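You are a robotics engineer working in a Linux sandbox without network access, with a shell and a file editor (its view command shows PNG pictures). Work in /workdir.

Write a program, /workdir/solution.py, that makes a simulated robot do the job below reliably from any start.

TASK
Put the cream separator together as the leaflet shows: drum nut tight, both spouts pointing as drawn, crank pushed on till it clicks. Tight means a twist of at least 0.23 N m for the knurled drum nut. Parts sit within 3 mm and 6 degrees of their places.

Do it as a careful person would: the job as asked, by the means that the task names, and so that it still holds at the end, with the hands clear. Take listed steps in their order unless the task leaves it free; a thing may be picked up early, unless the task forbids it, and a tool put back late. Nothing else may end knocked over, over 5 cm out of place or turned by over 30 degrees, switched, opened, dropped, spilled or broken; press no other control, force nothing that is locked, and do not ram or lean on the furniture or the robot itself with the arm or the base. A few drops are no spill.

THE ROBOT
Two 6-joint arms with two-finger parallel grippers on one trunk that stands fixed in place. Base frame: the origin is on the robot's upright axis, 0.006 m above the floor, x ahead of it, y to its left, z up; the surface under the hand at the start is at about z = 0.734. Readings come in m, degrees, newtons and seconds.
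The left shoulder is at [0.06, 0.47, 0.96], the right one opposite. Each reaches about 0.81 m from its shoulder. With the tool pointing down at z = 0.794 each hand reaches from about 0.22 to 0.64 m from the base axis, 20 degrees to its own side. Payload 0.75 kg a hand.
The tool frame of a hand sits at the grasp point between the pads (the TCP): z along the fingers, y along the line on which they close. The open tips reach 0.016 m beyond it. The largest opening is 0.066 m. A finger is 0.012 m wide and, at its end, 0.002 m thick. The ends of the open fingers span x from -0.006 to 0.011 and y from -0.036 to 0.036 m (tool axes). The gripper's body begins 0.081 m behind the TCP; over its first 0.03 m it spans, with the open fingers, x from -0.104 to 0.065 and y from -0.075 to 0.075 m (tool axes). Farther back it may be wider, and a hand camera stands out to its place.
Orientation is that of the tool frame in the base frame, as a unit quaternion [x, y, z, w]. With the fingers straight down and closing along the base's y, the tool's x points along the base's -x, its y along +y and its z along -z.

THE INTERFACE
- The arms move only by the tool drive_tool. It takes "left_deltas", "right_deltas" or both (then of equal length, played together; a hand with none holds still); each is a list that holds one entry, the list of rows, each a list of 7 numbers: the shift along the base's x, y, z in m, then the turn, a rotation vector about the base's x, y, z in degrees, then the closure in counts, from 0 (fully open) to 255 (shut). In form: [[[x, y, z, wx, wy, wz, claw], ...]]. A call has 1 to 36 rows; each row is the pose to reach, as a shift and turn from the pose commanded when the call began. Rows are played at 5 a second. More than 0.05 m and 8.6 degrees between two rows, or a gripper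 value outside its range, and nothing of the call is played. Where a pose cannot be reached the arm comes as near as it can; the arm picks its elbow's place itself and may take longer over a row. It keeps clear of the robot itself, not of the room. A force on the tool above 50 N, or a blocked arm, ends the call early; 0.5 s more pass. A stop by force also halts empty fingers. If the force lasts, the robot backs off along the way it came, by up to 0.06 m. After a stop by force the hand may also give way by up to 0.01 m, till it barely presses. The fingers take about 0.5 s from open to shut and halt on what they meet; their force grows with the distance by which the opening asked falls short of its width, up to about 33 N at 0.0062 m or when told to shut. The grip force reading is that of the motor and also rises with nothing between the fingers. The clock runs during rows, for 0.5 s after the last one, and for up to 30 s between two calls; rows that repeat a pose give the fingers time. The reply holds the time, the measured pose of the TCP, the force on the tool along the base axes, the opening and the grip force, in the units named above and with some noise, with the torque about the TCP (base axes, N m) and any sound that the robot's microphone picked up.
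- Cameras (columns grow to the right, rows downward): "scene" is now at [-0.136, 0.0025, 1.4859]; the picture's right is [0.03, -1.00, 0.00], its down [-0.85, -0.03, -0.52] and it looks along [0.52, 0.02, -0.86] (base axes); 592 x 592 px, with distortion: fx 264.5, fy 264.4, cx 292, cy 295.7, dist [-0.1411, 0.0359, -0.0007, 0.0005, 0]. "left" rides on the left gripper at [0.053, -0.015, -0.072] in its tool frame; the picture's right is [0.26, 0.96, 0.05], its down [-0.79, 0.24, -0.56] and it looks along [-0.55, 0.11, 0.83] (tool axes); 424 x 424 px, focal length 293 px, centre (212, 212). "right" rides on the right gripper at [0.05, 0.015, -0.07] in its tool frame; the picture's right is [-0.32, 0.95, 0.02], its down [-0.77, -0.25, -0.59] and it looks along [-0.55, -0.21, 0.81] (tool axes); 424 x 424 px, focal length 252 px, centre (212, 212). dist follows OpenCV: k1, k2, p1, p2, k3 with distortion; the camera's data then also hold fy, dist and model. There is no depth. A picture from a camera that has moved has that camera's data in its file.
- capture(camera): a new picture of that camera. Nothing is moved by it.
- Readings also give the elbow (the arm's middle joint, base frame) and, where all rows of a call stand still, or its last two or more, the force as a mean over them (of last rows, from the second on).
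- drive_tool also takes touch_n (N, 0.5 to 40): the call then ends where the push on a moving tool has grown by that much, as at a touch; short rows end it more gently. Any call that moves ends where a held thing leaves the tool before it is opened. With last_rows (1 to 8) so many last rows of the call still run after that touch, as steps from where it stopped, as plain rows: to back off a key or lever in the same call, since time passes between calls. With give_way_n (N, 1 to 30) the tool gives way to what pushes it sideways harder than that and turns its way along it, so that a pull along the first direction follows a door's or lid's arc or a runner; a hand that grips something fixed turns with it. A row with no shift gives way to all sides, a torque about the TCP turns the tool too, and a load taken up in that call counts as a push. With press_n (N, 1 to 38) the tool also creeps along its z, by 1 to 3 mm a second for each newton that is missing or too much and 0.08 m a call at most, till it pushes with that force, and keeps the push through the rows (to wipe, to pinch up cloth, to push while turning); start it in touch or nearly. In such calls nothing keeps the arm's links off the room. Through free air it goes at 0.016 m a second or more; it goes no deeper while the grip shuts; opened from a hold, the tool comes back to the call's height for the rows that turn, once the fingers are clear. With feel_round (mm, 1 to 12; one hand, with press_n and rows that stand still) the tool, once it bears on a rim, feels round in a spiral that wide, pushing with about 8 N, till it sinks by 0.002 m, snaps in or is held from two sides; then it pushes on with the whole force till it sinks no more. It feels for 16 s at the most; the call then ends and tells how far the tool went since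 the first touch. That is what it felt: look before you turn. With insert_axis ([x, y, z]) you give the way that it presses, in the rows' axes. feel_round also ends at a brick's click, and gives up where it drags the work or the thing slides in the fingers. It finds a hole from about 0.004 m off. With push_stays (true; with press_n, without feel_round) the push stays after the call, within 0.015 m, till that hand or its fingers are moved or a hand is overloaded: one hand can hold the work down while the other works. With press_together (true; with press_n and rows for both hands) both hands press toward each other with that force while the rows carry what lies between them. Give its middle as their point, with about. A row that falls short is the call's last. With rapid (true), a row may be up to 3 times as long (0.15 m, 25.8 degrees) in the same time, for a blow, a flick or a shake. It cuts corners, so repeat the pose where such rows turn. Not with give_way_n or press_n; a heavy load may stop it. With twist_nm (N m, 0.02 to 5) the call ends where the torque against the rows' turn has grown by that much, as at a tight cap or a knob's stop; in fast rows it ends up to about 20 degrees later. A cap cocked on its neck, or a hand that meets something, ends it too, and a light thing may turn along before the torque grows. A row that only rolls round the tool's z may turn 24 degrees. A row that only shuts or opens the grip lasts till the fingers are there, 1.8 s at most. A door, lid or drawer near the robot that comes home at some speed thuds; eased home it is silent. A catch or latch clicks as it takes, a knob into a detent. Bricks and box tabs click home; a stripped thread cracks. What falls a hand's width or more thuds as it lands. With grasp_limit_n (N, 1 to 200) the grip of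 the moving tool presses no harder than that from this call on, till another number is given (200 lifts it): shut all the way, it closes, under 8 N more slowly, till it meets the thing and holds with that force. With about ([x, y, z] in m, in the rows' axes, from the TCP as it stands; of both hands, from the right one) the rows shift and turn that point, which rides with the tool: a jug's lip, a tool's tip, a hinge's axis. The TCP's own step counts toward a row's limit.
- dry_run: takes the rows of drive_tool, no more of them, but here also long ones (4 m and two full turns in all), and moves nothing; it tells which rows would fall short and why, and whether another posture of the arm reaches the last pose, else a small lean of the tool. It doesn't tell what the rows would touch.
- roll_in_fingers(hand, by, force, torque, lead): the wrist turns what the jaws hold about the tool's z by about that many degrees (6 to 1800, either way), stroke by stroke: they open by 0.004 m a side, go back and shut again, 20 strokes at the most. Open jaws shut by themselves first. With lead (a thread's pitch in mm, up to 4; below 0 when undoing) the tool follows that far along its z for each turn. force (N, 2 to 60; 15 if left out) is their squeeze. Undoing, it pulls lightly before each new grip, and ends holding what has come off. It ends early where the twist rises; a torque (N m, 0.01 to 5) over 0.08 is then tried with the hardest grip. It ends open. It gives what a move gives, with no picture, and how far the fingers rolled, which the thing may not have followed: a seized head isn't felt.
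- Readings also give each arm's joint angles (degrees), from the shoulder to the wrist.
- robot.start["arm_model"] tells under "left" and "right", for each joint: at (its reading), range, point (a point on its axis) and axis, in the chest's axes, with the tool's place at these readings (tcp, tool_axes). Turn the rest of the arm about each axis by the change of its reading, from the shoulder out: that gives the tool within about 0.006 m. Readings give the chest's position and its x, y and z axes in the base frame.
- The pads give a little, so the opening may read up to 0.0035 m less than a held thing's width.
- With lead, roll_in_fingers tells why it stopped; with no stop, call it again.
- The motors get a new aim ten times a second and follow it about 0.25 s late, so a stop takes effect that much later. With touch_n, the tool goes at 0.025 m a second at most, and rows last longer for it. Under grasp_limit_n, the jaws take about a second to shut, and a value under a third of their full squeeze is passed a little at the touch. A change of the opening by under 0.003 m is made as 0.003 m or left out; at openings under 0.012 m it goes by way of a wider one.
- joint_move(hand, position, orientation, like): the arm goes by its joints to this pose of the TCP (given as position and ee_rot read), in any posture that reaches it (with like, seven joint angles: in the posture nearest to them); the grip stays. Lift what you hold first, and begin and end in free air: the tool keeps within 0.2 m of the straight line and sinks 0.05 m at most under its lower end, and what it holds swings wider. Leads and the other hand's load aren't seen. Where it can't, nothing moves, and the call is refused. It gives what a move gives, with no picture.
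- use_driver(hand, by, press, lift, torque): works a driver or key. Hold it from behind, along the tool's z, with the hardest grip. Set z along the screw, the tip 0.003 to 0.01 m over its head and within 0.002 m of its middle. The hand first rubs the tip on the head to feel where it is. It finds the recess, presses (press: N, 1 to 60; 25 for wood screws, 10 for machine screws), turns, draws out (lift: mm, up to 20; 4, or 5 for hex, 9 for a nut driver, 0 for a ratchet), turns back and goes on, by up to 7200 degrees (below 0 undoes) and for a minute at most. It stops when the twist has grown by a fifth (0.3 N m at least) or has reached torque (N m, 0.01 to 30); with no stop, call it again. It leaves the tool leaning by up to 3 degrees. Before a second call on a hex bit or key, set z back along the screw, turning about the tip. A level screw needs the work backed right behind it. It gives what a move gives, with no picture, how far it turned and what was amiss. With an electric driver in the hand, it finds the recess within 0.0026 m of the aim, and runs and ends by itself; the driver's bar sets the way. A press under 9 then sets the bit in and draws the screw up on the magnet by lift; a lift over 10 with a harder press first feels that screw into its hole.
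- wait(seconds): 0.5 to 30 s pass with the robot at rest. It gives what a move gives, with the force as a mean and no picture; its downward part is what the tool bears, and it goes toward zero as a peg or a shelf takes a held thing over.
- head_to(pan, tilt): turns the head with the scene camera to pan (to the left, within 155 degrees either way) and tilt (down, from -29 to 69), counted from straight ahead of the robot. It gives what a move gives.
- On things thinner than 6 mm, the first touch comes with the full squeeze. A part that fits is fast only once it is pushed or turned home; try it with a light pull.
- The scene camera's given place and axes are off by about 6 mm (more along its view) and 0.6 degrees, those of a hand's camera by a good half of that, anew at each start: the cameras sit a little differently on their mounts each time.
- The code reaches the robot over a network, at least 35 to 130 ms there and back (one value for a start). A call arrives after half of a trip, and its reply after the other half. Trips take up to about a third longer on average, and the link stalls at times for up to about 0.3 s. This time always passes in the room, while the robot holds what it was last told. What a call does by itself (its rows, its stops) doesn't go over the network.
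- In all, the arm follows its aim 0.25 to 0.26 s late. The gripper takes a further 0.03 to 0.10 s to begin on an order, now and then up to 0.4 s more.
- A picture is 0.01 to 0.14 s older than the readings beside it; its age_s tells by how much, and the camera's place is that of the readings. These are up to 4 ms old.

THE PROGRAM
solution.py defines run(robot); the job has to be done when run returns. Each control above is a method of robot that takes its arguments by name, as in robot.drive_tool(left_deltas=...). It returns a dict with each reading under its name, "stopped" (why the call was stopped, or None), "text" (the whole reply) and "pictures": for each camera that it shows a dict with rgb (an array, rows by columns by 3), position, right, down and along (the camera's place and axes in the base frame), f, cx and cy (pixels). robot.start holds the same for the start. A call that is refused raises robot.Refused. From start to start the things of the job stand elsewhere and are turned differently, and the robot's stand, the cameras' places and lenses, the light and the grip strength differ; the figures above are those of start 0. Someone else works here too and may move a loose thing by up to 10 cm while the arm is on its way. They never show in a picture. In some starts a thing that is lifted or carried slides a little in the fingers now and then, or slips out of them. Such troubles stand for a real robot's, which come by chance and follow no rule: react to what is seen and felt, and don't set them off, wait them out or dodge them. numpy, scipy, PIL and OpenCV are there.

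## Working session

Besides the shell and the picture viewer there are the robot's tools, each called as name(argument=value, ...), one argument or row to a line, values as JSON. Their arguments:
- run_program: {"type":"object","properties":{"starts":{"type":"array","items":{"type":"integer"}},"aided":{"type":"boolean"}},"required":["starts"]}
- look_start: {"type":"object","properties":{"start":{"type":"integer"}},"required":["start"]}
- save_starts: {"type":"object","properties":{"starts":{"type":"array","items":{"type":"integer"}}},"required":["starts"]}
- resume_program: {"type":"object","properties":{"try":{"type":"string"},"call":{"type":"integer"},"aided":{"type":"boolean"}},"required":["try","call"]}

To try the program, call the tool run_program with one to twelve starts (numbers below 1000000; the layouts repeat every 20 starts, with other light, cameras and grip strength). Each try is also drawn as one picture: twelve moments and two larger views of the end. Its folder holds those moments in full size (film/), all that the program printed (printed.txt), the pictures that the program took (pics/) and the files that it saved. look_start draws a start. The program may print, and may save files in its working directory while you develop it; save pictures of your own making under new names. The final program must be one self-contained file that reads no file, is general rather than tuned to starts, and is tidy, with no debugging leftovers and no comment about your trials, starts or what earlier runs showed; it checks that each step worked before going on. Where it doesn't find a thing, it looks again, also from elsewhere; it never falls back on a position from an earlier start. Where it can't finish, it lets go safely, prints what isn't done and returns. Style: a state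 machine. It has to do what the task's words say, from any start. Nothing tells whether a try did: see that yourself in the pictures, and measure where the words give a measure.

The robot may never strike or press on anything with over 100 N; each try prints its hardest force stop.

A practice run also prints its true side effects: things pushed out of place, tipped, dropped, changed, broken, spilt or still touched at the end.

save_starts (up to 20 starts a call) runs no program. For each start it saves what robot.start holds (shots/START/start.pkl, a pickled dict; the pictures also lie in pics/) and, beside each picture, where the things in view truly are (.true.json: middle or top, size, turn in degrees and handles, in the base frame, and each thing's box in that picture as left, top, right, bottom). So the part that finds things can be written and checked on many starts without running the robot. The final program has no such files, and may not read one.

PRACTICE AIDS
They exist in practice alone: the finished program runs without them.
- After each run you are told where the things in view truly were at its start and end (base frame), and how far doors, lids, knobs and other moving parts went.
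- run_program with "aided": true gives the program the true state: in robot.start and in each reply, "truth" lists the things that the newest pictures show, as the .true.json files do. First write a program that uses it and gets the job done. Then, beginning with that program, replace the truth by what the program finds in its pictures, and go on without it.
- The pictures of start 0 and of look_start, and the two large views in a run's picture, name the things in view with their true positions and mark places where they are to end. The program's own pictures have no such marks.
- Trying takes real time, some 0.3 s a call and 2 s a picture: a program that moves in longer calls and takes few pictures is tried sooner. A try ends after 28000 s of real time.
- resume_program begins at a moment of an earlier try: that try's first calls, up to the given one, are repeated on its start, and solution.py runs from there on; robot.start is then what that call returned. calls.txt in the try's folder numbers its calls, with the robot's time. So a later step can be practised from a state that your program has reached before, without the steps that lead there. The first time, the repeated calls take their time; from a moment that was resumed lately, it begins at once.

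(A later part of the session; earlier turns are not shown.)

```bash
cd /workdir && cat src/a_head.py src/b_arm.py
```

```text
"""Puts a cream separator together with two arms, guided by the hand cameras."""
from collections import Counter, namedtuple
from contextlib import suppress
from copy import copy
from functools import cached_property, lru_cache
from heapq import merge
from itertools import compress, product

import cv2
import numpy as np
from scipy.sparse.csgraph import dijkstra
from scipy.spatial.distance import cdist
from scipy.spatial.transform import Rotation

MM = 0.001
X, Y, Z = np.eye(3)


# ---------------------------------------------------------------- geometry

def unit(v):
    v = np.asarray(v, float)
    return v / (np.linalg.norm(v, axis=-1, keepdims=True) + 1e-12)


def spin(vector):
    """Rotation matrix of a rotation vector in radians."""
    return cv2.Rodrigues(np.asarray(vector, float))[0]


def turn(axis, degrees):
    return spin(unit(axis) * np.radians(degrees))


def rotvec(matrix):
    return Rotation.from_matrix(matrix).as_rotvec()


def between(a, b):
    """The smallest rotation that takes direction a to direction b."""
    a, b = unit(a), unit(b)
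    axis = np.cross(a, b)
    return spin(unit(axis) * np.arctan2(np.linalg.norm(axis), a @ b))


def angle(a, b):
    return float(np.degrees(np.arccos(np.clip(unit(a) @ unit(b), -1, 1))))


def heading(v):
    return float(np.degrees(np.arctan2(v[1], v[0])))


def wrap(degrees):
    return (degrees + 180.0) % 360.0 - 180.0


class Pose:
    """A rigid transform; products and shifts also work on arrays of them."""

    def __init__(self, p=(0, 0, 0), R=None):
        self.p = np.array(p, float)
        self.R = np.eye(3) if R is None else np.array(R, float)

    def __matmul__(self, other):
        return Pose(self.p + (self.R @ other.p[..., None])[..., 0], self.R @ other.R)

    def __getitem__(self, k):
        return Pose(self.p[k], self.R[k])

    def __call__(self, points):
        return np.asarray(points, float) @ self.R.T + self.p

    def local(self, points):
        return (np.asarray(points, float) - self.p) @ self.R

    def inv(self):
        return Pose(-self.R.T @ self.p, self.R.T)

    def shifted(self, by):
        return Pose(self.p + by, self.R)

    def turned(self, R, about=None):
        about = self.p if about is None else about
        return Pose(about + R @ (self.p - about), R @ self.R)

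    def towards(self, other, share):
        return Pose(self.p + share * (other.p - self.p), spin(share * rotvec(other.R @ self.R.T)) @ self.R)

    def angle(self, other):
        return float(np.degrees(np.arccos(np.clip((np.trace(self.R.T @ other.R) - 1) / 2, -1, 1))))

    @property
    def axis(self):
        return self.R[..., 2]


# ---------------------------------------------------------------- arms

class Stopped(Exception):
    """A move ended early, or a step did not work."""


WIDEST = 0.066
SIGHT = np.array([0, -0.1, 1])  # in a hand camera's frame: the middle of what the open fingers leave free
# Cross-sections of a finger in mm: along the tool's z, from and to along x, from and to outward of the pad.
FINGER = np.array([(-81, -21, 21, 4, 26), (-60, -29, 29, 5, 26), (-47, -24, 30, 4, 25), (-35, -19, 21, 3, 22),
                   (0, -7, 14, 0, 7), (16, -6, 11.5, 0, 2)])


def finger_spheres():
    spheres = []
    for z in (15, 12.5, 9.5, 6, 2, -3, -9, -17, -27, -39, -53, -69):
        x0, x1, y0, y1 = (np.interp(z, FINGER[:, 0], column) for column in FINGER.T[1:])
        r = (y1 - y0) / 2
        spheres += [(x, y0 + r, z, r) for x in np.linspace(x0 + r, x1 - r, int((x1 - x0) / (r + 2)) + 1)]
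    return np.array(spheres) * MM


FINGER_SPHERES = finger_spheres()
GRIPPER_SPHERES = np.array([(x, y, -97, 21) for x in (-15, 15) for y in range(-60, 61, 20)]
                           + [(55, 17, -81, 17), (42, 17, -100, 16), (-80, 0, -116, 31), (-48, 0, -116, 25),
                              (0, 0, -125, 36), (0, 0, -150, 40), (0, 0, -175, 36)]) * MM


class Arm:
    """One arm: kinematics, its calibration, and moves that allow for sag and joint friction."""

    AXES = (Z, Y, Y, X, Y, X)
    # Likely size of the errors: shift and tilt of the base, joint offsets, shift and turn of the camera.
    DOUBT = np.r_[[3 * MM] * 3, np.radians([0.2, 0.2, 0.9, 0.5, 0.5, 2, 2, 2]),
                  2.5 * MM, 2.5 * MM, 4 * MM, np.radians([0.3] * 3)]
    LIMITS = np.radians([(-168, -170, 16, -165, 14, -168), (168, -10, 160, 165, 122, 168)])
    SPARE = np.radians([5, 1.2, 9, 8, 3, 5])
    WEIGHTS = np.array([7.8, 7.8, 8.8])  # N: upper arm, forearm, hand
    GIVE = np.radians([0.27, 0.13, 0.17, 1.0, 0.45, 1.5])  # of each joint, per N m

    def __init__(self, robot, side):
        self.robot, self.side = robot, side
        self.sign = 1 if side == "left" else -1
        model = robot.start["arm_model"][side]
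        chest = np.array(robot.start["chest position"])
        points = np.array([model["point"][1], model["point"][3], model["point"][5], model["tcp"]]) + chest
        self.shoulder = points[0]
        self.links = np.linalg.norm(np.diff(points, axis=0), axis=1)
        tool = Pose(points[3], Rotation.from_matrix(np.transpose(model["tool_axes"])).as_matrix())
        self.mount = tool.inv() @ camera_pose(robot.start["pictures"][side])
        self.errors = np.zeros(17)
        self.lag, self.lag_doubt = np.zeros((6, 2)), np.tile(np.diag(np.radians([0.3, 0.08]) ** 2), (6, 1, 1))
        self.claw, self.load, self.hold = 0, None, Pose()
        self.read(robot.start)
        self.aim, self.adrift, self.sliding = self.q, True, np.zeros(6)

    def imagined(self, opening, load=None, hold=None):
        """A copy to plan with."""
        arm = copy(self)
        arm.opening, arm.load, arm.hold = opening, load, hold
        return arm

    def frames(self, q):
        """The frame after each joint, and last the tool's."""
        frame, out = Pose(self.shoulder), []
        for axis, value, length in zip(self.AXES, q, (0, 0, self.links[0], self.links[1], 0, 0)):
            frame = frame @ Pose(X * length, spin(axis * value))
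            out.append(frame)
        return out + [frame @ Pose(X * self.links[2], turn(Y, 90))]

    def forward(self, q):
        return self.frames(q)[-1]

    def inverse(self, pose):
        """The posture with the elbow up and the wrist bent forward."""
        upper, fore, hand = self.links
        x, y, z = np.moveaxis(pose.p - hand * pose.axis - self.shoulder, -1, 0)
        bend = np.arccos(np.clip((x * x + y * y + z * z - upper ** 2 - fore ** 2) / (2 * upper * fore), -1, 1))
        lift = np.arctan2(z, np.hypot(x, y)) + np.arctan2(fore * np.sin(bend), upper + fore * np.cos(bend))
        waist, slope = np.arctan2(y, x), (bend - lift)[..., None]
        out = np.stack([np.cos(waist), np.sin(waist), 0 * waist], axis=-1)
        along, aside, under = ((axis[..., None] * pose.R).sum(-2) for axis in (
            out * np.cos(slope) - Z * np.sin(slope), out[..., [1, 0, 2]] * [-1, 1, 1], -out * np.sin(slope) - Z * np.cos(slope)))
        return np.stack([waist, -lift, bend, np.arctan2(aside[..., 2], under[..., 2]),
                         np.arccos(np.clip(along[..., 2], -1, 1)), np.arctan2(along[..., 1], -along[..., 0])], axis=-1)

    def base(self):
        return Pose().turned(spin([*self.errors[3:5], 0]), self.shoulder).shifted(self.errors[:3])

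    def tool(self, q=None):
        """Where the tool truly is at these joint readings."""
        return self.base() @ self.forward((self.q if q is None else q) + self.errors[5:11])

    def joints(self, pose):
        """The joint readings at which the tool truly has this pose."""
        return self.inverse(self.base().inv() @ pose) - self.errors[5:11]

    def eye(self):
        return self.mount @ Pose(self.errors[11:14], spin(self.errors[14:]))

    def jacobian(self, q, point):
        """How a point that rides on the tool shifts and turns with each joint."""
        frames = self.frames(q + self.errors[5:11])[:6]
        axes = np.array([frame.R @ axis for frame, axis in zip(frames, self.AXES)])
        return np.hstack([np.cross(axes, point - np.array([frame.p for frame in frames])), axes]).T

    def eye_jacobian(self, q):
        """How the camera shifts and turns with each of the errors."""
        lens = self.forward(q + self.errors[5:11]) @ self.eye()
        jacobian = np.zeros((6, 17))
        jacobian[:3, :3], jacobian[:3, 11:14], jacobian[3:, 14:] = np.eye(3), lens.R, lens.R
        jacobian[:, 3:5] = np.hstack([np.cross([X, Y], lens.p - self.shoulder), [X, Y]]).T
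        jacobian[:, 5:11] = self.jacobian(q, lens.p)
        return jacobian

    def gaze(self, target, bearing, dip, distance, cant=0.0):
        """The tool's pose in which its camera has the target between the open fingers."""
        sight = turn(Z, bearing) @ turn(Y, dip) @ X
        R = turn(Z, bearing) @ turn(Y, dip + 123)
        R = turn(sight, cant) @ between(R @ self.mount.R @ SIGHT, sight) @ R
        return Pose(target - sight * distance - R @ self.mount.p, R)

    def rest(self):
        return self.inverse(Pose(self.shoulder + [0.2, 0, 0.19], turn(Y, 180)))

    def reaches(self, path):
        return ((path > self.LIMITS[0] - self.SPARE) & (path < self.LIMITS[1] + self.SPARE)).all()

    def strain(self, q):
        """How awkward a posture is: 0 well inside the joints' ranges, infinite outside them."""
        room = np.degrees(np.minimum(q - self.LIMITS[0], self.LIMITS[1] - q))
        cost = np.maximum(0, 1 - room / [10, 5, 30, 60, 15, 20]) ** 2 @ [1, 1, 3, 1, 1, 1]
        return cost + np.where(room.min(-1) < 0, np.inf, 0)

    def spheres(self, q, opening):
        """Spheres that cover the fingers, the gripper and the arm's links."""
        frames = self.frames(q + self.errors[5:11])
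        fingers = FINGER_SPHERES + [0, opening / 2, 0, 0]
        hand = np.vstack([fingers, fingers * [1, -1, 1, 1], GRIPPER_SPHERES * [1, -self.sign, 1, 1]])
        links = np.vstack([np.linspace(frames[4].p, frames[2].p, 10), np.linspace(frames[2].p, frames[1].p, 6)[1:3]])
        return self.base()(np.vstack([frames[6](hand[:, :3]), links])), np.r_[hand[:, 3], np.full(len(links), 0.042)]

    def band(self, q):
        """Sag and friction: the middle and the half width of the range in which each joint rests beside its aim."""
        frames = self.frames(q)
        centres = np.array([(frames[1].p + frames[2].p) / 2, (frames[2].p + frames[4].p) / 2, frames[6]([-0.02, 0, -0.1])])
        shoulder, elbow, roll = (self.WEIGHTS[j - 1:] @ np.cross(Z, centres[j - 1:] - frames[j].p) @ frames[j].R @ axis
                                 for j, axis in ((1, Y), (2, Y), (3, X)))
        return self.lag + np.radians([[0, 0.5 + 0.115 * shoulder, 0.1 * elbow, 0.6 * roll, 0, 0],
                                      [0.16, 0.55 + 0.075 * shoulder, 0.4, 0.2, 0.2, 0.2]]).T

    def learn(self, travel):
        """Kalman update of each joint's band from where it has come to rest."""
        self.lag_doubt += np.radians([0.06, 0.005]) ** 2 * np.eye(2) + (travel * np.array([0.012, 0.002])) ** 2 * np.eye(2)
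        for j, (middle, half) in enumerate(self.band(self.q)):
            lag = self.q[j] - self.aim[j] - middle
            if abs(self.sliding[j]) < 1 and abs(lag) > half:
                self.sliding[j] = -np.sign(lag)
            if abs(self.sliding[j]) == 1:
                row = np.array([1, -self.sliding[j]])
                gain = self.lag_doubt[j] @ row / (row @ self.lag_doubt[j] @ row + np.radians(0.03) ** 2)
                self.lag[j] += gain * (lag + self.sliding[j] * half)
                self.lag_doubt[j] -= np.outer(gain, row @ self.lag_doubt[j])

    def read(self, reply):
        self.reply = reply
        self.q = self.inverse(Pose(reply[self.side + "_position"], Rotation.from_quat(reply[self.side + "_ee_rot"]).as_matrix()))
        self.opening = reply[self.side + "_opening"]
        if self.load:
            self.load.pose = self.tool() @ self.hold

    def reset(self, q):
        """Goes to q by an absolute command, after which the motors' aim is known."""
        pose = self.forward(q)
        self.read(self.robot.joint_move(hand=self.side, position=pose.p.tolist(),
                                        orientation=Rotation.from_matrix(pose.R).as_quat().tolist()))
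        self.aim, self.adrift = q, False
        self.lag[:, 0] = 0
        self.feel_friction()

    def feel_friction(self):
        middle, half = self.band(self.q).T
        self.sliding = np.clip((self.aim + middle - self.q) / half, -1, 1)

    def send(self, aims, **options):
        """Plays these aims of the motors; returns False if the robot ended the move early."""
        poses = [self.forward(self.aim)]
        for aim in map(self.forward, aims):
            last = poses[-1]
            count = int(max(np.linalg.norm(aim.p - last.p) / 0.048, aim.angle(last) / 8.3)) + 1
            poses += [last.towards(aim, (k + 1) / count) for k in range(count)]
        for k in range(0, len(poses) - 1, 36):
            rows = [[*(pose.p - poses[k].p).tolist(), *np.degrees(rotvec(pose.R @ poses[k].R.T)).tolist(), self.claw]
                    for pose in poses[k + 1:k + 37]]
            self.read(self.robot.drive_tool(**{self.side + "_deltas": [rows]}, **options))
            if self.reply["stopped"] or "out of reach" in self.reply["text"]:
                note(kind="stop", text=self.reply["text"].split("time_s")[0], stopped=self.reply["stopped"])
                self.aim, self.adrift, self.sliding = self.q - self.band(self.q)[:, 0], True, np.zeros(6)
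                self.lag_doubt[:, 0, 0] += np.radians(1) ** 2
                return False
        self.aim = aims[-1]
        return True

    def follow(self, path, free=True, beyond=0.0, **options):
        """Moves through these postures. In free air, the lag at the end is learnt from."""
        aims, first, last = [], self.q, self.q
        for q in path:
            self.sliding = np.clip(self.sliding + (q - last) / np.radians(0.04), -1, 1)
            middle, half = self.band(q).T
            aims.append(q - middle + self.sliding * half + beyond)
            last = q
        if not self.send(aims + aims[-1:], **options):
            raise Stopped(self.reply["stopped"] or "out of reach")
        if free:
            self.learn(abs(self.q - first).max())

    def sweep(self, postures, pace=0.03):
        """Moves by the joints through a few postures, starting and ending gently."""
        path = []
        for a, b in zip([self.q, *postures], postures):
            share = np.linspace(0, 1, int(1.5 * self.way(a, b) / pace) + 2)[1:]
            path += [a + (b - a) * s * s * (3 - 2 * s) for s in share]
        self.follow(path)

    def way(self, a, b):
        return float(np.linalg.norm((a - b) * [0.55, 0.5, 0.35, 0.2, 0.22, 0.2]))

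    def easiest(self, goal, onward):
        """The goal, or a pose that leans slightly from it and so spares the big joints a needless reversal."""
        q = self.joints(goal)
        needless = (self.joints(goal.shifted(onward * MM)) - q) * self.sliding > np.radians(-0.02)
        jacobian = self.jacobian(q, goal(self.hold.p) if self.load else goal.p) * np.repeat([1, 0.04], 3)[:, None]
        options = []
        for still in ([], [1], [2], [1, 2]):
            change, moving = np.zeros(6), np.setdiff1d(range(6), still)
            change[still] = (self.q - q)[still]
            change[moving] = np.linalg.lstsq(jacobian[:, moving], -jacobian @ change, rcond=None)[0]
            reverses = needless & ((q + change - self.q) * self.sliding < -1e-6)
            options.append((np.linalg.norm(jacobian @ change) + reverses @ [0, 0.8, 0.4, 0, 0, 0] * MM, q + change))
        return self.tool(min(options, key=lambda option: option[0])[1])

    def line(self, goal, pace=0.012, free=True, **options):
        """Moves the tool straight to a pose."""
        tool = self.tool()
        count = int(max(np.linalg.norm(goal.p - tool.p) / pace, goal.angle(tool) / 5)) + 1
        path = np.array([self.joints(tool.towards(goal, (k + 1) / count)) for k in range(count)])
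        if not self.reaches(path):
            raise Stopped("out of reach")
        self.follow(path, free, **options)

    def settle(self, goal, onward, within, pace=0.012):
        """One step of a straight approach, with corrections. Returns False if something holds the tool back."""
        point, misses, lag = self.hold.p if self.load else np.zeros(3), [], self.lag.copy()
        for slack in (1, 1.2, 1.5, 2, 2):
            self.line(self.easiest(goal, onward), pace)
            note(kind="miss", arm=self, goal=goal)
            miss = self.tool()(point) - goal(point)
            ahead = miss @ onward
            if np.linalg.norm(miss - onward * max(ahead, 0.35 * ahead)) < within * slack:
                break
            goal = goal.shifted(onward * max(ahead, 0))
            misses.append(miss - onward * max(ahead, 0))
            if len(misses) > 1 and np.linalg.norm(sum(misses)) > 9 * MM and misses[-1] @ misses[-2] > 0.7 * misses[-2] @ misses[-2]:
                self.lag = lag
                return False
        return True

    def twist(self, tool, centre, degrees, pace, torque):
        """Turns the tool clockwise about an upright axis. Returns False if the torque stopped it."""
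        turns = np.linspace(0, degrees, int(degrees / pace) + 2)[1:]
        try:
            self.follow([self.joints(tool.turned(turn(Z, -by), centre)) for by in turns], False, twist_nm=torque)
        except Stopped as reason:
            if "torque" not in str(reason):
                raise
            return False
        return True

    def push(self, tool, force):
        """Aims so far beyond this pose that the soft joints press the load on with this force."""
        q = self.joints(tool)
        self.follow([q] * 2, False, self.GIVE * (force @ self.jacobian(q, self.load.pose.p)[:3]))

    def fingers(self, opening, force=200):
        self.claw = int(np.clip(round(255 * (1 - opening / WIDEST)), 0, 255))
        self.send([self.aim] * 3, grasp_limit_n=force)


def camera_pose(picture):
    axes = np.transpose([picture["right"], picture["down"], picture["along"]])
    return Pose(picture["position"], Rotation.from_matrix(axes).as_matrix())
```

```bash
cd /workdir && cat src/e_world.py
```

```text
# ---------------------------------------------------------------- what is known of the room

def doubt(shift_mm, turn_degrees):
    """Standard deviations of a pose; each argument is one number, or one for each axis."""
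    return np.r_[np.broadcast_to(shift_mm, 3) * MM, np.radians(np.broadcast_to(turn_degrees, 3))] + 1e-7


ON_TABLE = doubt((20, 20, 0), (0, 0, 20))
ROUGH_CAMERA, STEADY_CAMERA = doubt(1.0, 0.3), doubt(0.3, 0.08)
SURE = 0.3  # the agreement with the pictures above which a part counts as found


class World:
    """The parts, their common scale, the table's height and the arms' errors, all fitted to the pictures."""

    def __init__(self, arms):
        self.arms = arms
        self.parts = []
        self.scale, self.table = 1.0, 0.74
        self.room = [Part("robot", Pose(), 1.0)]  # what else is in the arms' way
        self.bench = None  # the table's top

    def one(self, kind):
        return next((part for part in self.parts if part.kind == kind), None)

    def area(self):
        """The middle and the half sizes of the stretch of table in which parts are looked for."""
        return (0.51, self.one("body").pose.p[1]), (0.34, 0.7)

    def laid(self, kind, xy, yaw=0.0):
        height = self.table + RESTS_AT.get(kind, 0) * MM * self.scale
        return Part(kind, Pose([xy[0], xy[1], height], turn(Z, yaw)), self.scale)

    def fit(self, views, loose, reaches, fixed=(), calibrate=False, hiding=None):
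        """Moves the loose parts ({part: doubt}) and the cameras till the outlines lie on the edges.
        Returns, for each part, how many of its samples are visible and how many of those found an edge."""
        parts, hiding = [*loose, *fixed], self.parts if hiding is None else hiding
        moved = np.zeros(6 * len(loose))
        shared = 36 if calibrate else 0
        size = shared + 6 * len(loose)
        sigma = np.concatenate([Arm.DOUBT, Arm.DOUBT, [0.05, 0.02]] * calibrate + [*loose.values(), []])
        for reach in reaches:
            wanted = np.concatenate([-self.arms[0].errors, -self.arms[1].errors, [0, 0]] * calibrate + [-moved])
            terms = [self.terms(view, parts, hiding, len(loose), shared, reach) for view in views]
            left = [term[2] for term in terms]
            for _ in range(4):
                normal, right, own = np.diag(sigma ** -2.0), wanted / sigma ** 2, []
                for view, (lens, rest, offset, weight, _), residual in zip(views, terms, left):
                    w = weight / (1 + (residual / (0.3 * reach)) ** 2) ** 2
                    cross = (lens.T * w) @ rest
                    solved = np.linalg.solve((lens.T * w) @ lens + np.diag(view.doubt ** -2.0),
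                                             np.c_[lens.T @ (w * offset) + (view.anchor - view.nudge) / view.doubt ** 2, cross])
                    normal = normal + (rest.T * w) @ rest - cross.T @ solved[:, 1:]
                    right = right + rest.T @ (w * offset) - cross.T @ solved[:, 0]
                    own.append(solved)
                step = np.linalg.solve(normal, right) if size else right
                nudges = [solved[:, 0] - solved[:, 1:] @ step for solved in own]
                left = [term[2] - term[0] @ nudge - term[1] @ step for term, nudge in zip(terms, nudges)]
            if calibrate:
                self.recalibrate(step[:shared])
            moved += step[shared:]
            for part, move in zip(loose, step[shared:].reshape(-1, 6)):
                part.pose = part.pose.turned(spin(move[3:])).shifted(move[:3])
            for view, nudge in zip(views, nudges):
                view.nudge = view.nudge + nudge
                view.locate()
        tally = np.zeros((len(parts), 2))
        for view, (_, _, _, weight, owner), residual in zip(views, terms, left):
            found = weight * (abs(residual) < 0.9)
            view.match = found.sum() / (len(found) + 10)
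            np.add.at(tally, owner, np.c_[np.ones(len(found)), found])
        return dict(zip(parts, tally))

    def terms(self, view, parts, hiding, count, shared, reach):
        """One view's edge offsets, and their derivatives by its camera's pose and by all other unknowns."""
        points, pixels, normals, owner = view.outline(parts, hiding)
        offset, weight = view.edges(pixels, normals, reach) if len(points) else (np.zeros(0), np.zeros(0))
        pull = view.pull(points, normals)
        lens = -np.c_[pull, np.cross(points - view.pose.p, pull)]
        rest = np.zeros((len(points), shared + 6 * count))
        origin = np.array([part.pose.p for part in parts])[owner]
        rows = np.flatnonzero(owner < count)
        rest[rows[:, None], shared + 6 * owner[rows, None] + np.arange(6)] = np.c_[pull, np.cross(points - origin, pull)][rows]
        if shared:
            k = 17 * self.arms.index(view.arm)
            rest[:, k:k + 17] = lens @ view.arm.eye_jacobian(view.q)
            rest[:, 34] = (pull * (points - origin * [1, 1, 0] - Z * self.table)).sum(1)
            rest[:, 35] = pull[:, 2]
        return lens, rest, offset, weight, owner

    def recalibrate(self, step):
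        for k, arm in enumerate(self.arms):
            arm.errors = arm.errors + step[17 * k:17 * k + 17]
        self.scale *= 1 + step[34]
        for part in self.parts:
            part.scale = self.scale
            part.pose = part.pose.shifted(Z * (step[35] + step[34] * (part.pose.p[2] - self.table)))
        self.table += step[35]

    def find_body(self, views, guess):
        """Calibrates both arms on the bolted body, which the scene camera has placed roughly."""
        body = self.laid("body", guess)
        self.parts, body.place = [body], "machine"
        body.solids = SHAPES["body"][:1]
        views = [view for view in views if view.shows(view.project(body.point([(0, 0, 40), (0, 0, 130)]))).all()]
        for width in (44, 14):
            shifts = [self.slide(view, body, width) for view in views]
            self.absorb(views, body, shifts)
        self.fit(views, {body: ON_TABLE}, (6, 5, 4), calibrate=True)
        body.solids = SHAPES["body"]
        turned = [body.at(Pose(body.pose.p, turn(Z, yaw))) for yaw in np.arange(-45, 45, 1.5)]
        body.pose = turned[np.argmax(self.agreement(views, turned, 1.5))].pose
        self.fit(views, {body: ON_TABLE}, (6, 5, 4, 3, 3, 2, 2), calibrate=True)
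        return views

    def slide(self, view, body, width):
        """Where the body's foot and top lie in the picture: its outline is tried at all shifts up to width."""
        _, pixels, normals, _ = view.outline([body], spacing=7)
        field = view.grain(width / 20 + 0.5)
        marks = view.project(body.point([(0, 0, 30), (0, 0, 170)]))
        pivot = marks.mean(0)
        steps = np.linspace(-width, width, 37)
        shifts = np.stack(np.meshgrid(steps, steps), -1).reshape(-1, 1, 2).astype(np.float32)
        best = (-1, marks)
        for zoom in 1 + width / 600 * np.linspace(-1, 1, 5):
            for cant in width / 12 * np.linspace(-1, 1, 3):
                R = turn(Z, cant)[:2, :2]
                moved = ((pixels - pivot) @ R.T * zoom + pivot).astype(np.float32)
                score = sample(field, moved + shifts).reshape(len(shifts), -1) @ doubled(normals @ R.T).ravel().astype(np.float32)
                if score.max() > best[0]:
                    best = (score.max(), (marks - pivot) @ R.T * zoom + pivot + shifts[score.argmax()])
        return best[1]

    def absorb(self, views, body, marks):
        """Explains where the body's foot and top were seen by the arms' errors and the body's place."""
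        sigma = np.r_[Arm.DOUBT, Arm.DOUBT, 0.04, 0.01, 0.02, 0.02]
        for tolerance in (30, 15, 8, 4, 3, 3):
            points = np.repeat(body.point([(0, 0, 30), (0, 0, 170)]), 2, axis=0)
            normal = np.diag(sigma ** -2.0)
            right = -np.r_[self.arms[0].errors, self.arms[1].errors, self.scale - 1, 0, 0, 0] / sigma ** 2
            for view, seen in zip(views, marks):
                pull = view.pull(points, np.tile(np.eye(2), (2, 1)))
                rows, k = np.zeros((4, 38)), 17 * self.arms.index(view.arm)
                rows[:, k:k + 17] = -np.c_[pull, np.cross(points - view.pose.p, pull)] @ view.arm.eye_jacobian(view.q)
                rows[:, 34:] = np.c_[pull[:, 2] * (points[:, 2] - self.table), pull[:, 2], pull[:, :2]]
                miss = (seen - view.project(points[::2])).ravel()
                weight = 0.25 / (1 + (miss @ miss) / (2 * tolerance ** 2)) ** 2
                normal, right = normal + weight * rows.T @ rows, right + weight * rows.T @ miss
            step = np.linalg.solve(normal, right)
            self.recalibrate(step)
            body.pose = body.pose.shifted([step[36], step[37], 0])
            for view in views:
                view.locate()

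    def agreement(self, views, candidates, blur, others=()):
        """For each candidate, how well the pictures' edges run along its outline (0 by chance, 1 at best)."""
        total = np.zeros((len(candidates), 2))
        for view in views:
            field = view.grain(blur)
            for k, part in enumerate(candidates):
                _, pixels, normals, _ = view.outline([part], others, 5)
                if len(pixels):
                    total[k] += (sample(field, pixels[None])[0] * doubled(normals)).sum(), len(pixels)
        return total[:, 0] / (total[:, 1] + 10)

    def missing(self, kinds):
        return Counter(kinds) - Counter(part.kind for part in self.parts if part.place != "lost")

    def find(self, kinds, views, centre, span, least=SURE):
        """Looks for parts of these kinds on the table within span of centre, and enters the best matches."""
        wanted, found = Counter(kinds), []
        tried = [(self.settle(part, views), part) for kind in wanted for part in self.candidates(kind, views, centre, span)[:wanted[kind] + 5]]
        for kind in wanted:
            note(kind="find", what=kind, tried=sorted([(round(m, 2), np.round(p.pose.p[:2], 3)) for m, p in tried if p.kind == kind], key=lambda o: -o[0]))
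        for merit, part in sorted(tried, key=lambda option: -option[0]):
            if merit > least and wanted[part.kind] and self.apart(part, found):
                found.append(part)
                wanted[part.kind] -= 1
        self.parts += found
        return found

    def renew(self, views, rounds):
        """Finds all the loose parts anew. One that doesn't show is kept, unless another is found in its place."""
        old = [part for part in self.parts if part.place in ("table", "lost") and part.kind in rounds[-1][0]]
        self.parts = [part for part in self.parts if part not in old]
        new = [part for kinds, least in rounds for part in self.find(self.missing(kinds), views, *self.area(), max(least, 0.38))]
        self.parts += [part for part in old if self.missing(rounds[-1][0])[part.kind] and self.apart(part, new)]

    def apart(self, part, others):
        return all(np.linalg.norm((part.pose.p - other.pose.p)[:2]) > self.spacing(part.kind, other.kind) for other in others)

    def candidates(self, kind, views, centre, span):
        """Parts at the places where the pictures hint at one, the likeliest first."""
        x, y = np.meshgrid(*(c + np.arange(-s, s, 4 * MM) for c, s in zip(centre, span)), indexing="ij")
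        places = np.c_[x.ravel(), y.ravel(), np.zeros(x.size)]
        model = self.laid(kind, (0, 0))
        if kind == "crank":
            score, turns = self.crank_votes(views, model, places, x.shape)
        else:
            tall = [part for part in self.parts if part.solids[0].radius > 0.05 or part.place == "hand"]
            votes = sum(view.votes(model, places, tall) for view in views)
            score, turns = votes[:, 0] / (votes[:, 1] + 0.3), np.broadcast_to(np.eye(3), (x.size, 3, 3))
        score[self.bench.distance(places + Z * self.table) > 0.01] = 0
        for part in self.parts:
            if part.place == "table" and part.kind in FOOTPRINT:
                score[np.linalg.norm(places[:, :2] - part.pose.p[:2], axis=1) < self.spacing(kind, part.kind)] = 0
        grid = score.reshape(x.shape).astype(np.float32)
        peaks = np.flatnonzero((grid == cv2.dilate(grid, np.ones((7, 7)))) & (grid > 0.4 * grid.max()))
        return [model.at(Pose(model.pose.p + places[k], turns[k])) for k in peaks[np.argsort(-score[peaks])]]

    def spacing(self, a, b):
        """How near two things of these kinds can stand to each other."""
        return -1 if {a, b} == {"plug", "stand"} else (FOOTPRINT.get(a, 10) + FOOTPRINT.get(b, 10) - 12) * MM * self.scale

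    def crank_votes(self, views, model, places, shape):
        """Matches the crank's dark footprint, on either face and at any turn, against the table seen from above."""
        points = places + model.pose.p
        layers = []
        for view in views:
            pixels, sight = view.project(points), view.pose.p - points
            seen = view.shows(pixels) & (unit(sight)[:, 2] > 0.5)
            if seen.any():
                light = np.log(sample(view.tones, pixels.reshape(*shape, 2))[..., 1:].sum(2).ravel())
                layers.append([(light - np.median(light[seen])) * seen, seen] * unit(sight)[:, 2] ** 4)
        total, weight = np.sum(layers, axis=0) if layers else np.zeros((2, len(places)))
        dark = np.clip(-total / (weight + 1e-3), 0, 0.5).reshape(shape).astype(np.float32)
        cells = np.c_[np.mgrid[-34:35, -34:35].reshape(2, -1).T, np.zeros(69 * 69)] * 4 * MM
        turns = np.array([turn(Z, yaw) @ turn(X, flip) for yaw in range(0, 360, 6) for flip in (0, 180)])
        scores = []
        for R in turns:
            gap = model.at(Pose(R=R)).distance(cells).reshape(69, 69)
            inside, border = gap < MM, (gap > 4 * MM) & (gap < 11 * MM)
            scores.append(cv2.filter2D(dark, -1, inside / inside.sum() - border / border.sum()).ravel())
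        return np.max(scores, axis=0), turns[np.argmax(scores, axis=0)]

    def best_views(self, part, views, count=5):
        sizes = [len(view.outline([part], self.parts, 8)[0]) for view in views]
        return [views[k] for k in np.argsort(sizes)[::-1][:count] if sizes[k]]

    def settle(self, part, views):
        """Fits a part that stands on the table to the pictures that show it best; returns its agreement."""
        views = [copy(view) for view in self.best_views(part, views)]
        if not views:
            return 0.0
        if part.kind in SPOUTS:
            part.solids = SHAPES[part.kind][:1]
        self.fit(views, {part: ON_TABLE}, (6, 4, 3))
        if part.kind in SPOUTS:
            pipes = [part.at(Pose(part.pose.p, turn(Z, yaw))) for yaw in range(0, 360, 3)]
            for pipe in pipes:
                pipe.solids = pipe.solids[1:]
            part.pose, part.solids = pipes[np.argmax(self.agreement(views, pipes, 2.0, [part]))].pose, SHAPES[part.kind]
            self.fit(views, {part: ON_TABLE}, (6, 4, 3))
        return self.agreement(views, [part], 0.7, self.parts)[0] * self.likeness(part, views)

    def likeness(self, part, views):
        """1 where the pictures show the part's colour on its surface, less the more they differ from it."""
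        points, tones = part.surface(0.006), []
        for view in views:
            seen = points[view.shows(view.project(points))]
            for other in {part, *self.parts}:
                seen = seen[~other.hides(seen, view.pose.p)]
            if len(seen):
                tones += list(2 * np.log(sample(view.tones, view.project(seen)[None])[0]))
        if not tones:
            return 0.0
        hue = np.median(np.array(tones) @ [[1, 0], [-1, -1], [0, 1]], axis=0)
        wanted = np.array(HUES.get(part.kind, (0, 0)))
        miss = min(np.linalg.norm(hue - wanted * strength) for strength in (0.7, 1, 1.3))
        return float(np.exp(-0.5 * (max(0, miss - 0.2) / 0.15) ** 2))

    def add_holders(self, views):
        """Enters what the parts rest on."""
        discs = [part for part in self.parts if part.kind == "disc"]
        if len(discs) > 4:
            places = np.array([disc.pose.p[:2] for disc in discs])
            along = np.linalg.svd(places - places.mean(0))[2][0]
            self.parts += [self.laid("board", places.mean(0), heading(along) + 90)] + [self.laid("peg", p) for p in places]
        if self.one("ring"):
            crosses = [self.laid("cross", self.one("ring").pose.p, yaw) for yaw in range(0, 90, 15)]
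            near = self.best_views(crosses[0], views, 3)
            for cross in crosses:
                self.fit(near, {cross: ON_TABLE}, (6, 4, 3), [self.one("ring")])
            self.parts.append(crosses[np.argmax(self.agreement(near, crosses, 0.7, self.parts))])

    def machine(self):
        return [part for part in self.parts if part.place == "machine"]

    def track(self, part, views, sigma, guesses, fixed=(), allowed=lambda pose: True):
        """Fits one part from the most promising of the guessed poses; returns its agreement with the pictures."""
        others = [other for other in self.parts if other is not part and np.linalg.norm(other.middle - part.middle) < 0.3]
        still = [view.frozen() for view in views]
        results = [(-1.0, guesses[0])]
        for guess in guesses:
            part.pose = guess
            self.fit(still, {part: sigma}, (4, 3, 2), hiding=others)
            if allowed(part.pose):
                results.append((self.agreement(still, [part], 0.7, others)[0], part.pose))
        merit, part.pose = max(results, key=lambda result: result[0])
        if fixed and merit > 0:
            self.fit(views, {part: sigma}, (3, 2), fixed, hiding=others)
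            merit = self.agreement(views, [part], 0.7, others)[0]
        note(kind="track", part=part, views=views, merits=[merit] + [result[0] for result in results[1:]], guess=guesses[0])
        return merit

    def scatter(self, part, views, frame, sigma, count=4):
        """The part's pose, and the few others that suit the pictures best among many random moves in this frame."""
        outlines = []
        for view in views:
            points, _, normals, _ = view.outline([part], self.parts, 7)
            if len(points):
                outlines.append((view, frame.local(points).astype(np.float32), doubled(normals).ravel().astype(np.float32)))

        def merits(moves, blur):
            total, turns = np.zeros(len(moves)), Rotation.from_rotvec(moves[:, 3:]).as_matrix()
            for view, points, normals in outlines:
                lens = view.pose.inv() @ frame
                c = (lens.R @ turns).astype(np.float32) @ points.T + lens(moves[:, :3]).astype(np.float32)[..., None]
                pixels = (c[:, :2] * view.focal / np.maximum(c[:, 2:], 0.01)).transpose(0, 2, 1) + view.centre.astype(np.float32)
                total += sample(view.grain(blur), pixels).reshape(len(moves), -1) @ normals
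            return total

        random = np.random.default_rng(0)
        moves = random.normal(size=(5000, 6)) * sigma * random.uniform(0.2, 1, (5000, 1))
        moves = moves[np.argsort(-merits(moves, 3.0))[:24]]
        for blur, size in ((2.5, 1.2), (2.0, 0.8), (1.5, 0.5), (1.0, 0.3)):
            steps = random.normal(size=(len(moves), 60, 6)) * np.minimum(sigma, doubt(size, 1.5 * size))
            tried = moves[:, None] + steps * np.linspace(0, 1, 60)[:, None] ** 0.5
            scores = merits(tried.reshape(-1, 6), blur).reshape(len(moves), -1)
            moves = tried[np.arange(len(moves)), scores.argmax(1)]
        poses = [part.pose]
        for move in moves[np.argsort(-scores.max(1))]:
            pose = frame @ Pose(move[:3], spin(move[3:])) @ frame.inv() @ part.pose
            if all(np.linalg.norm(pose.p - other.p) > MM or angle(pose.axis, other.axis) > 2 for other in poses):
                poses.append(pose)
        return poses[:count + 1]
```

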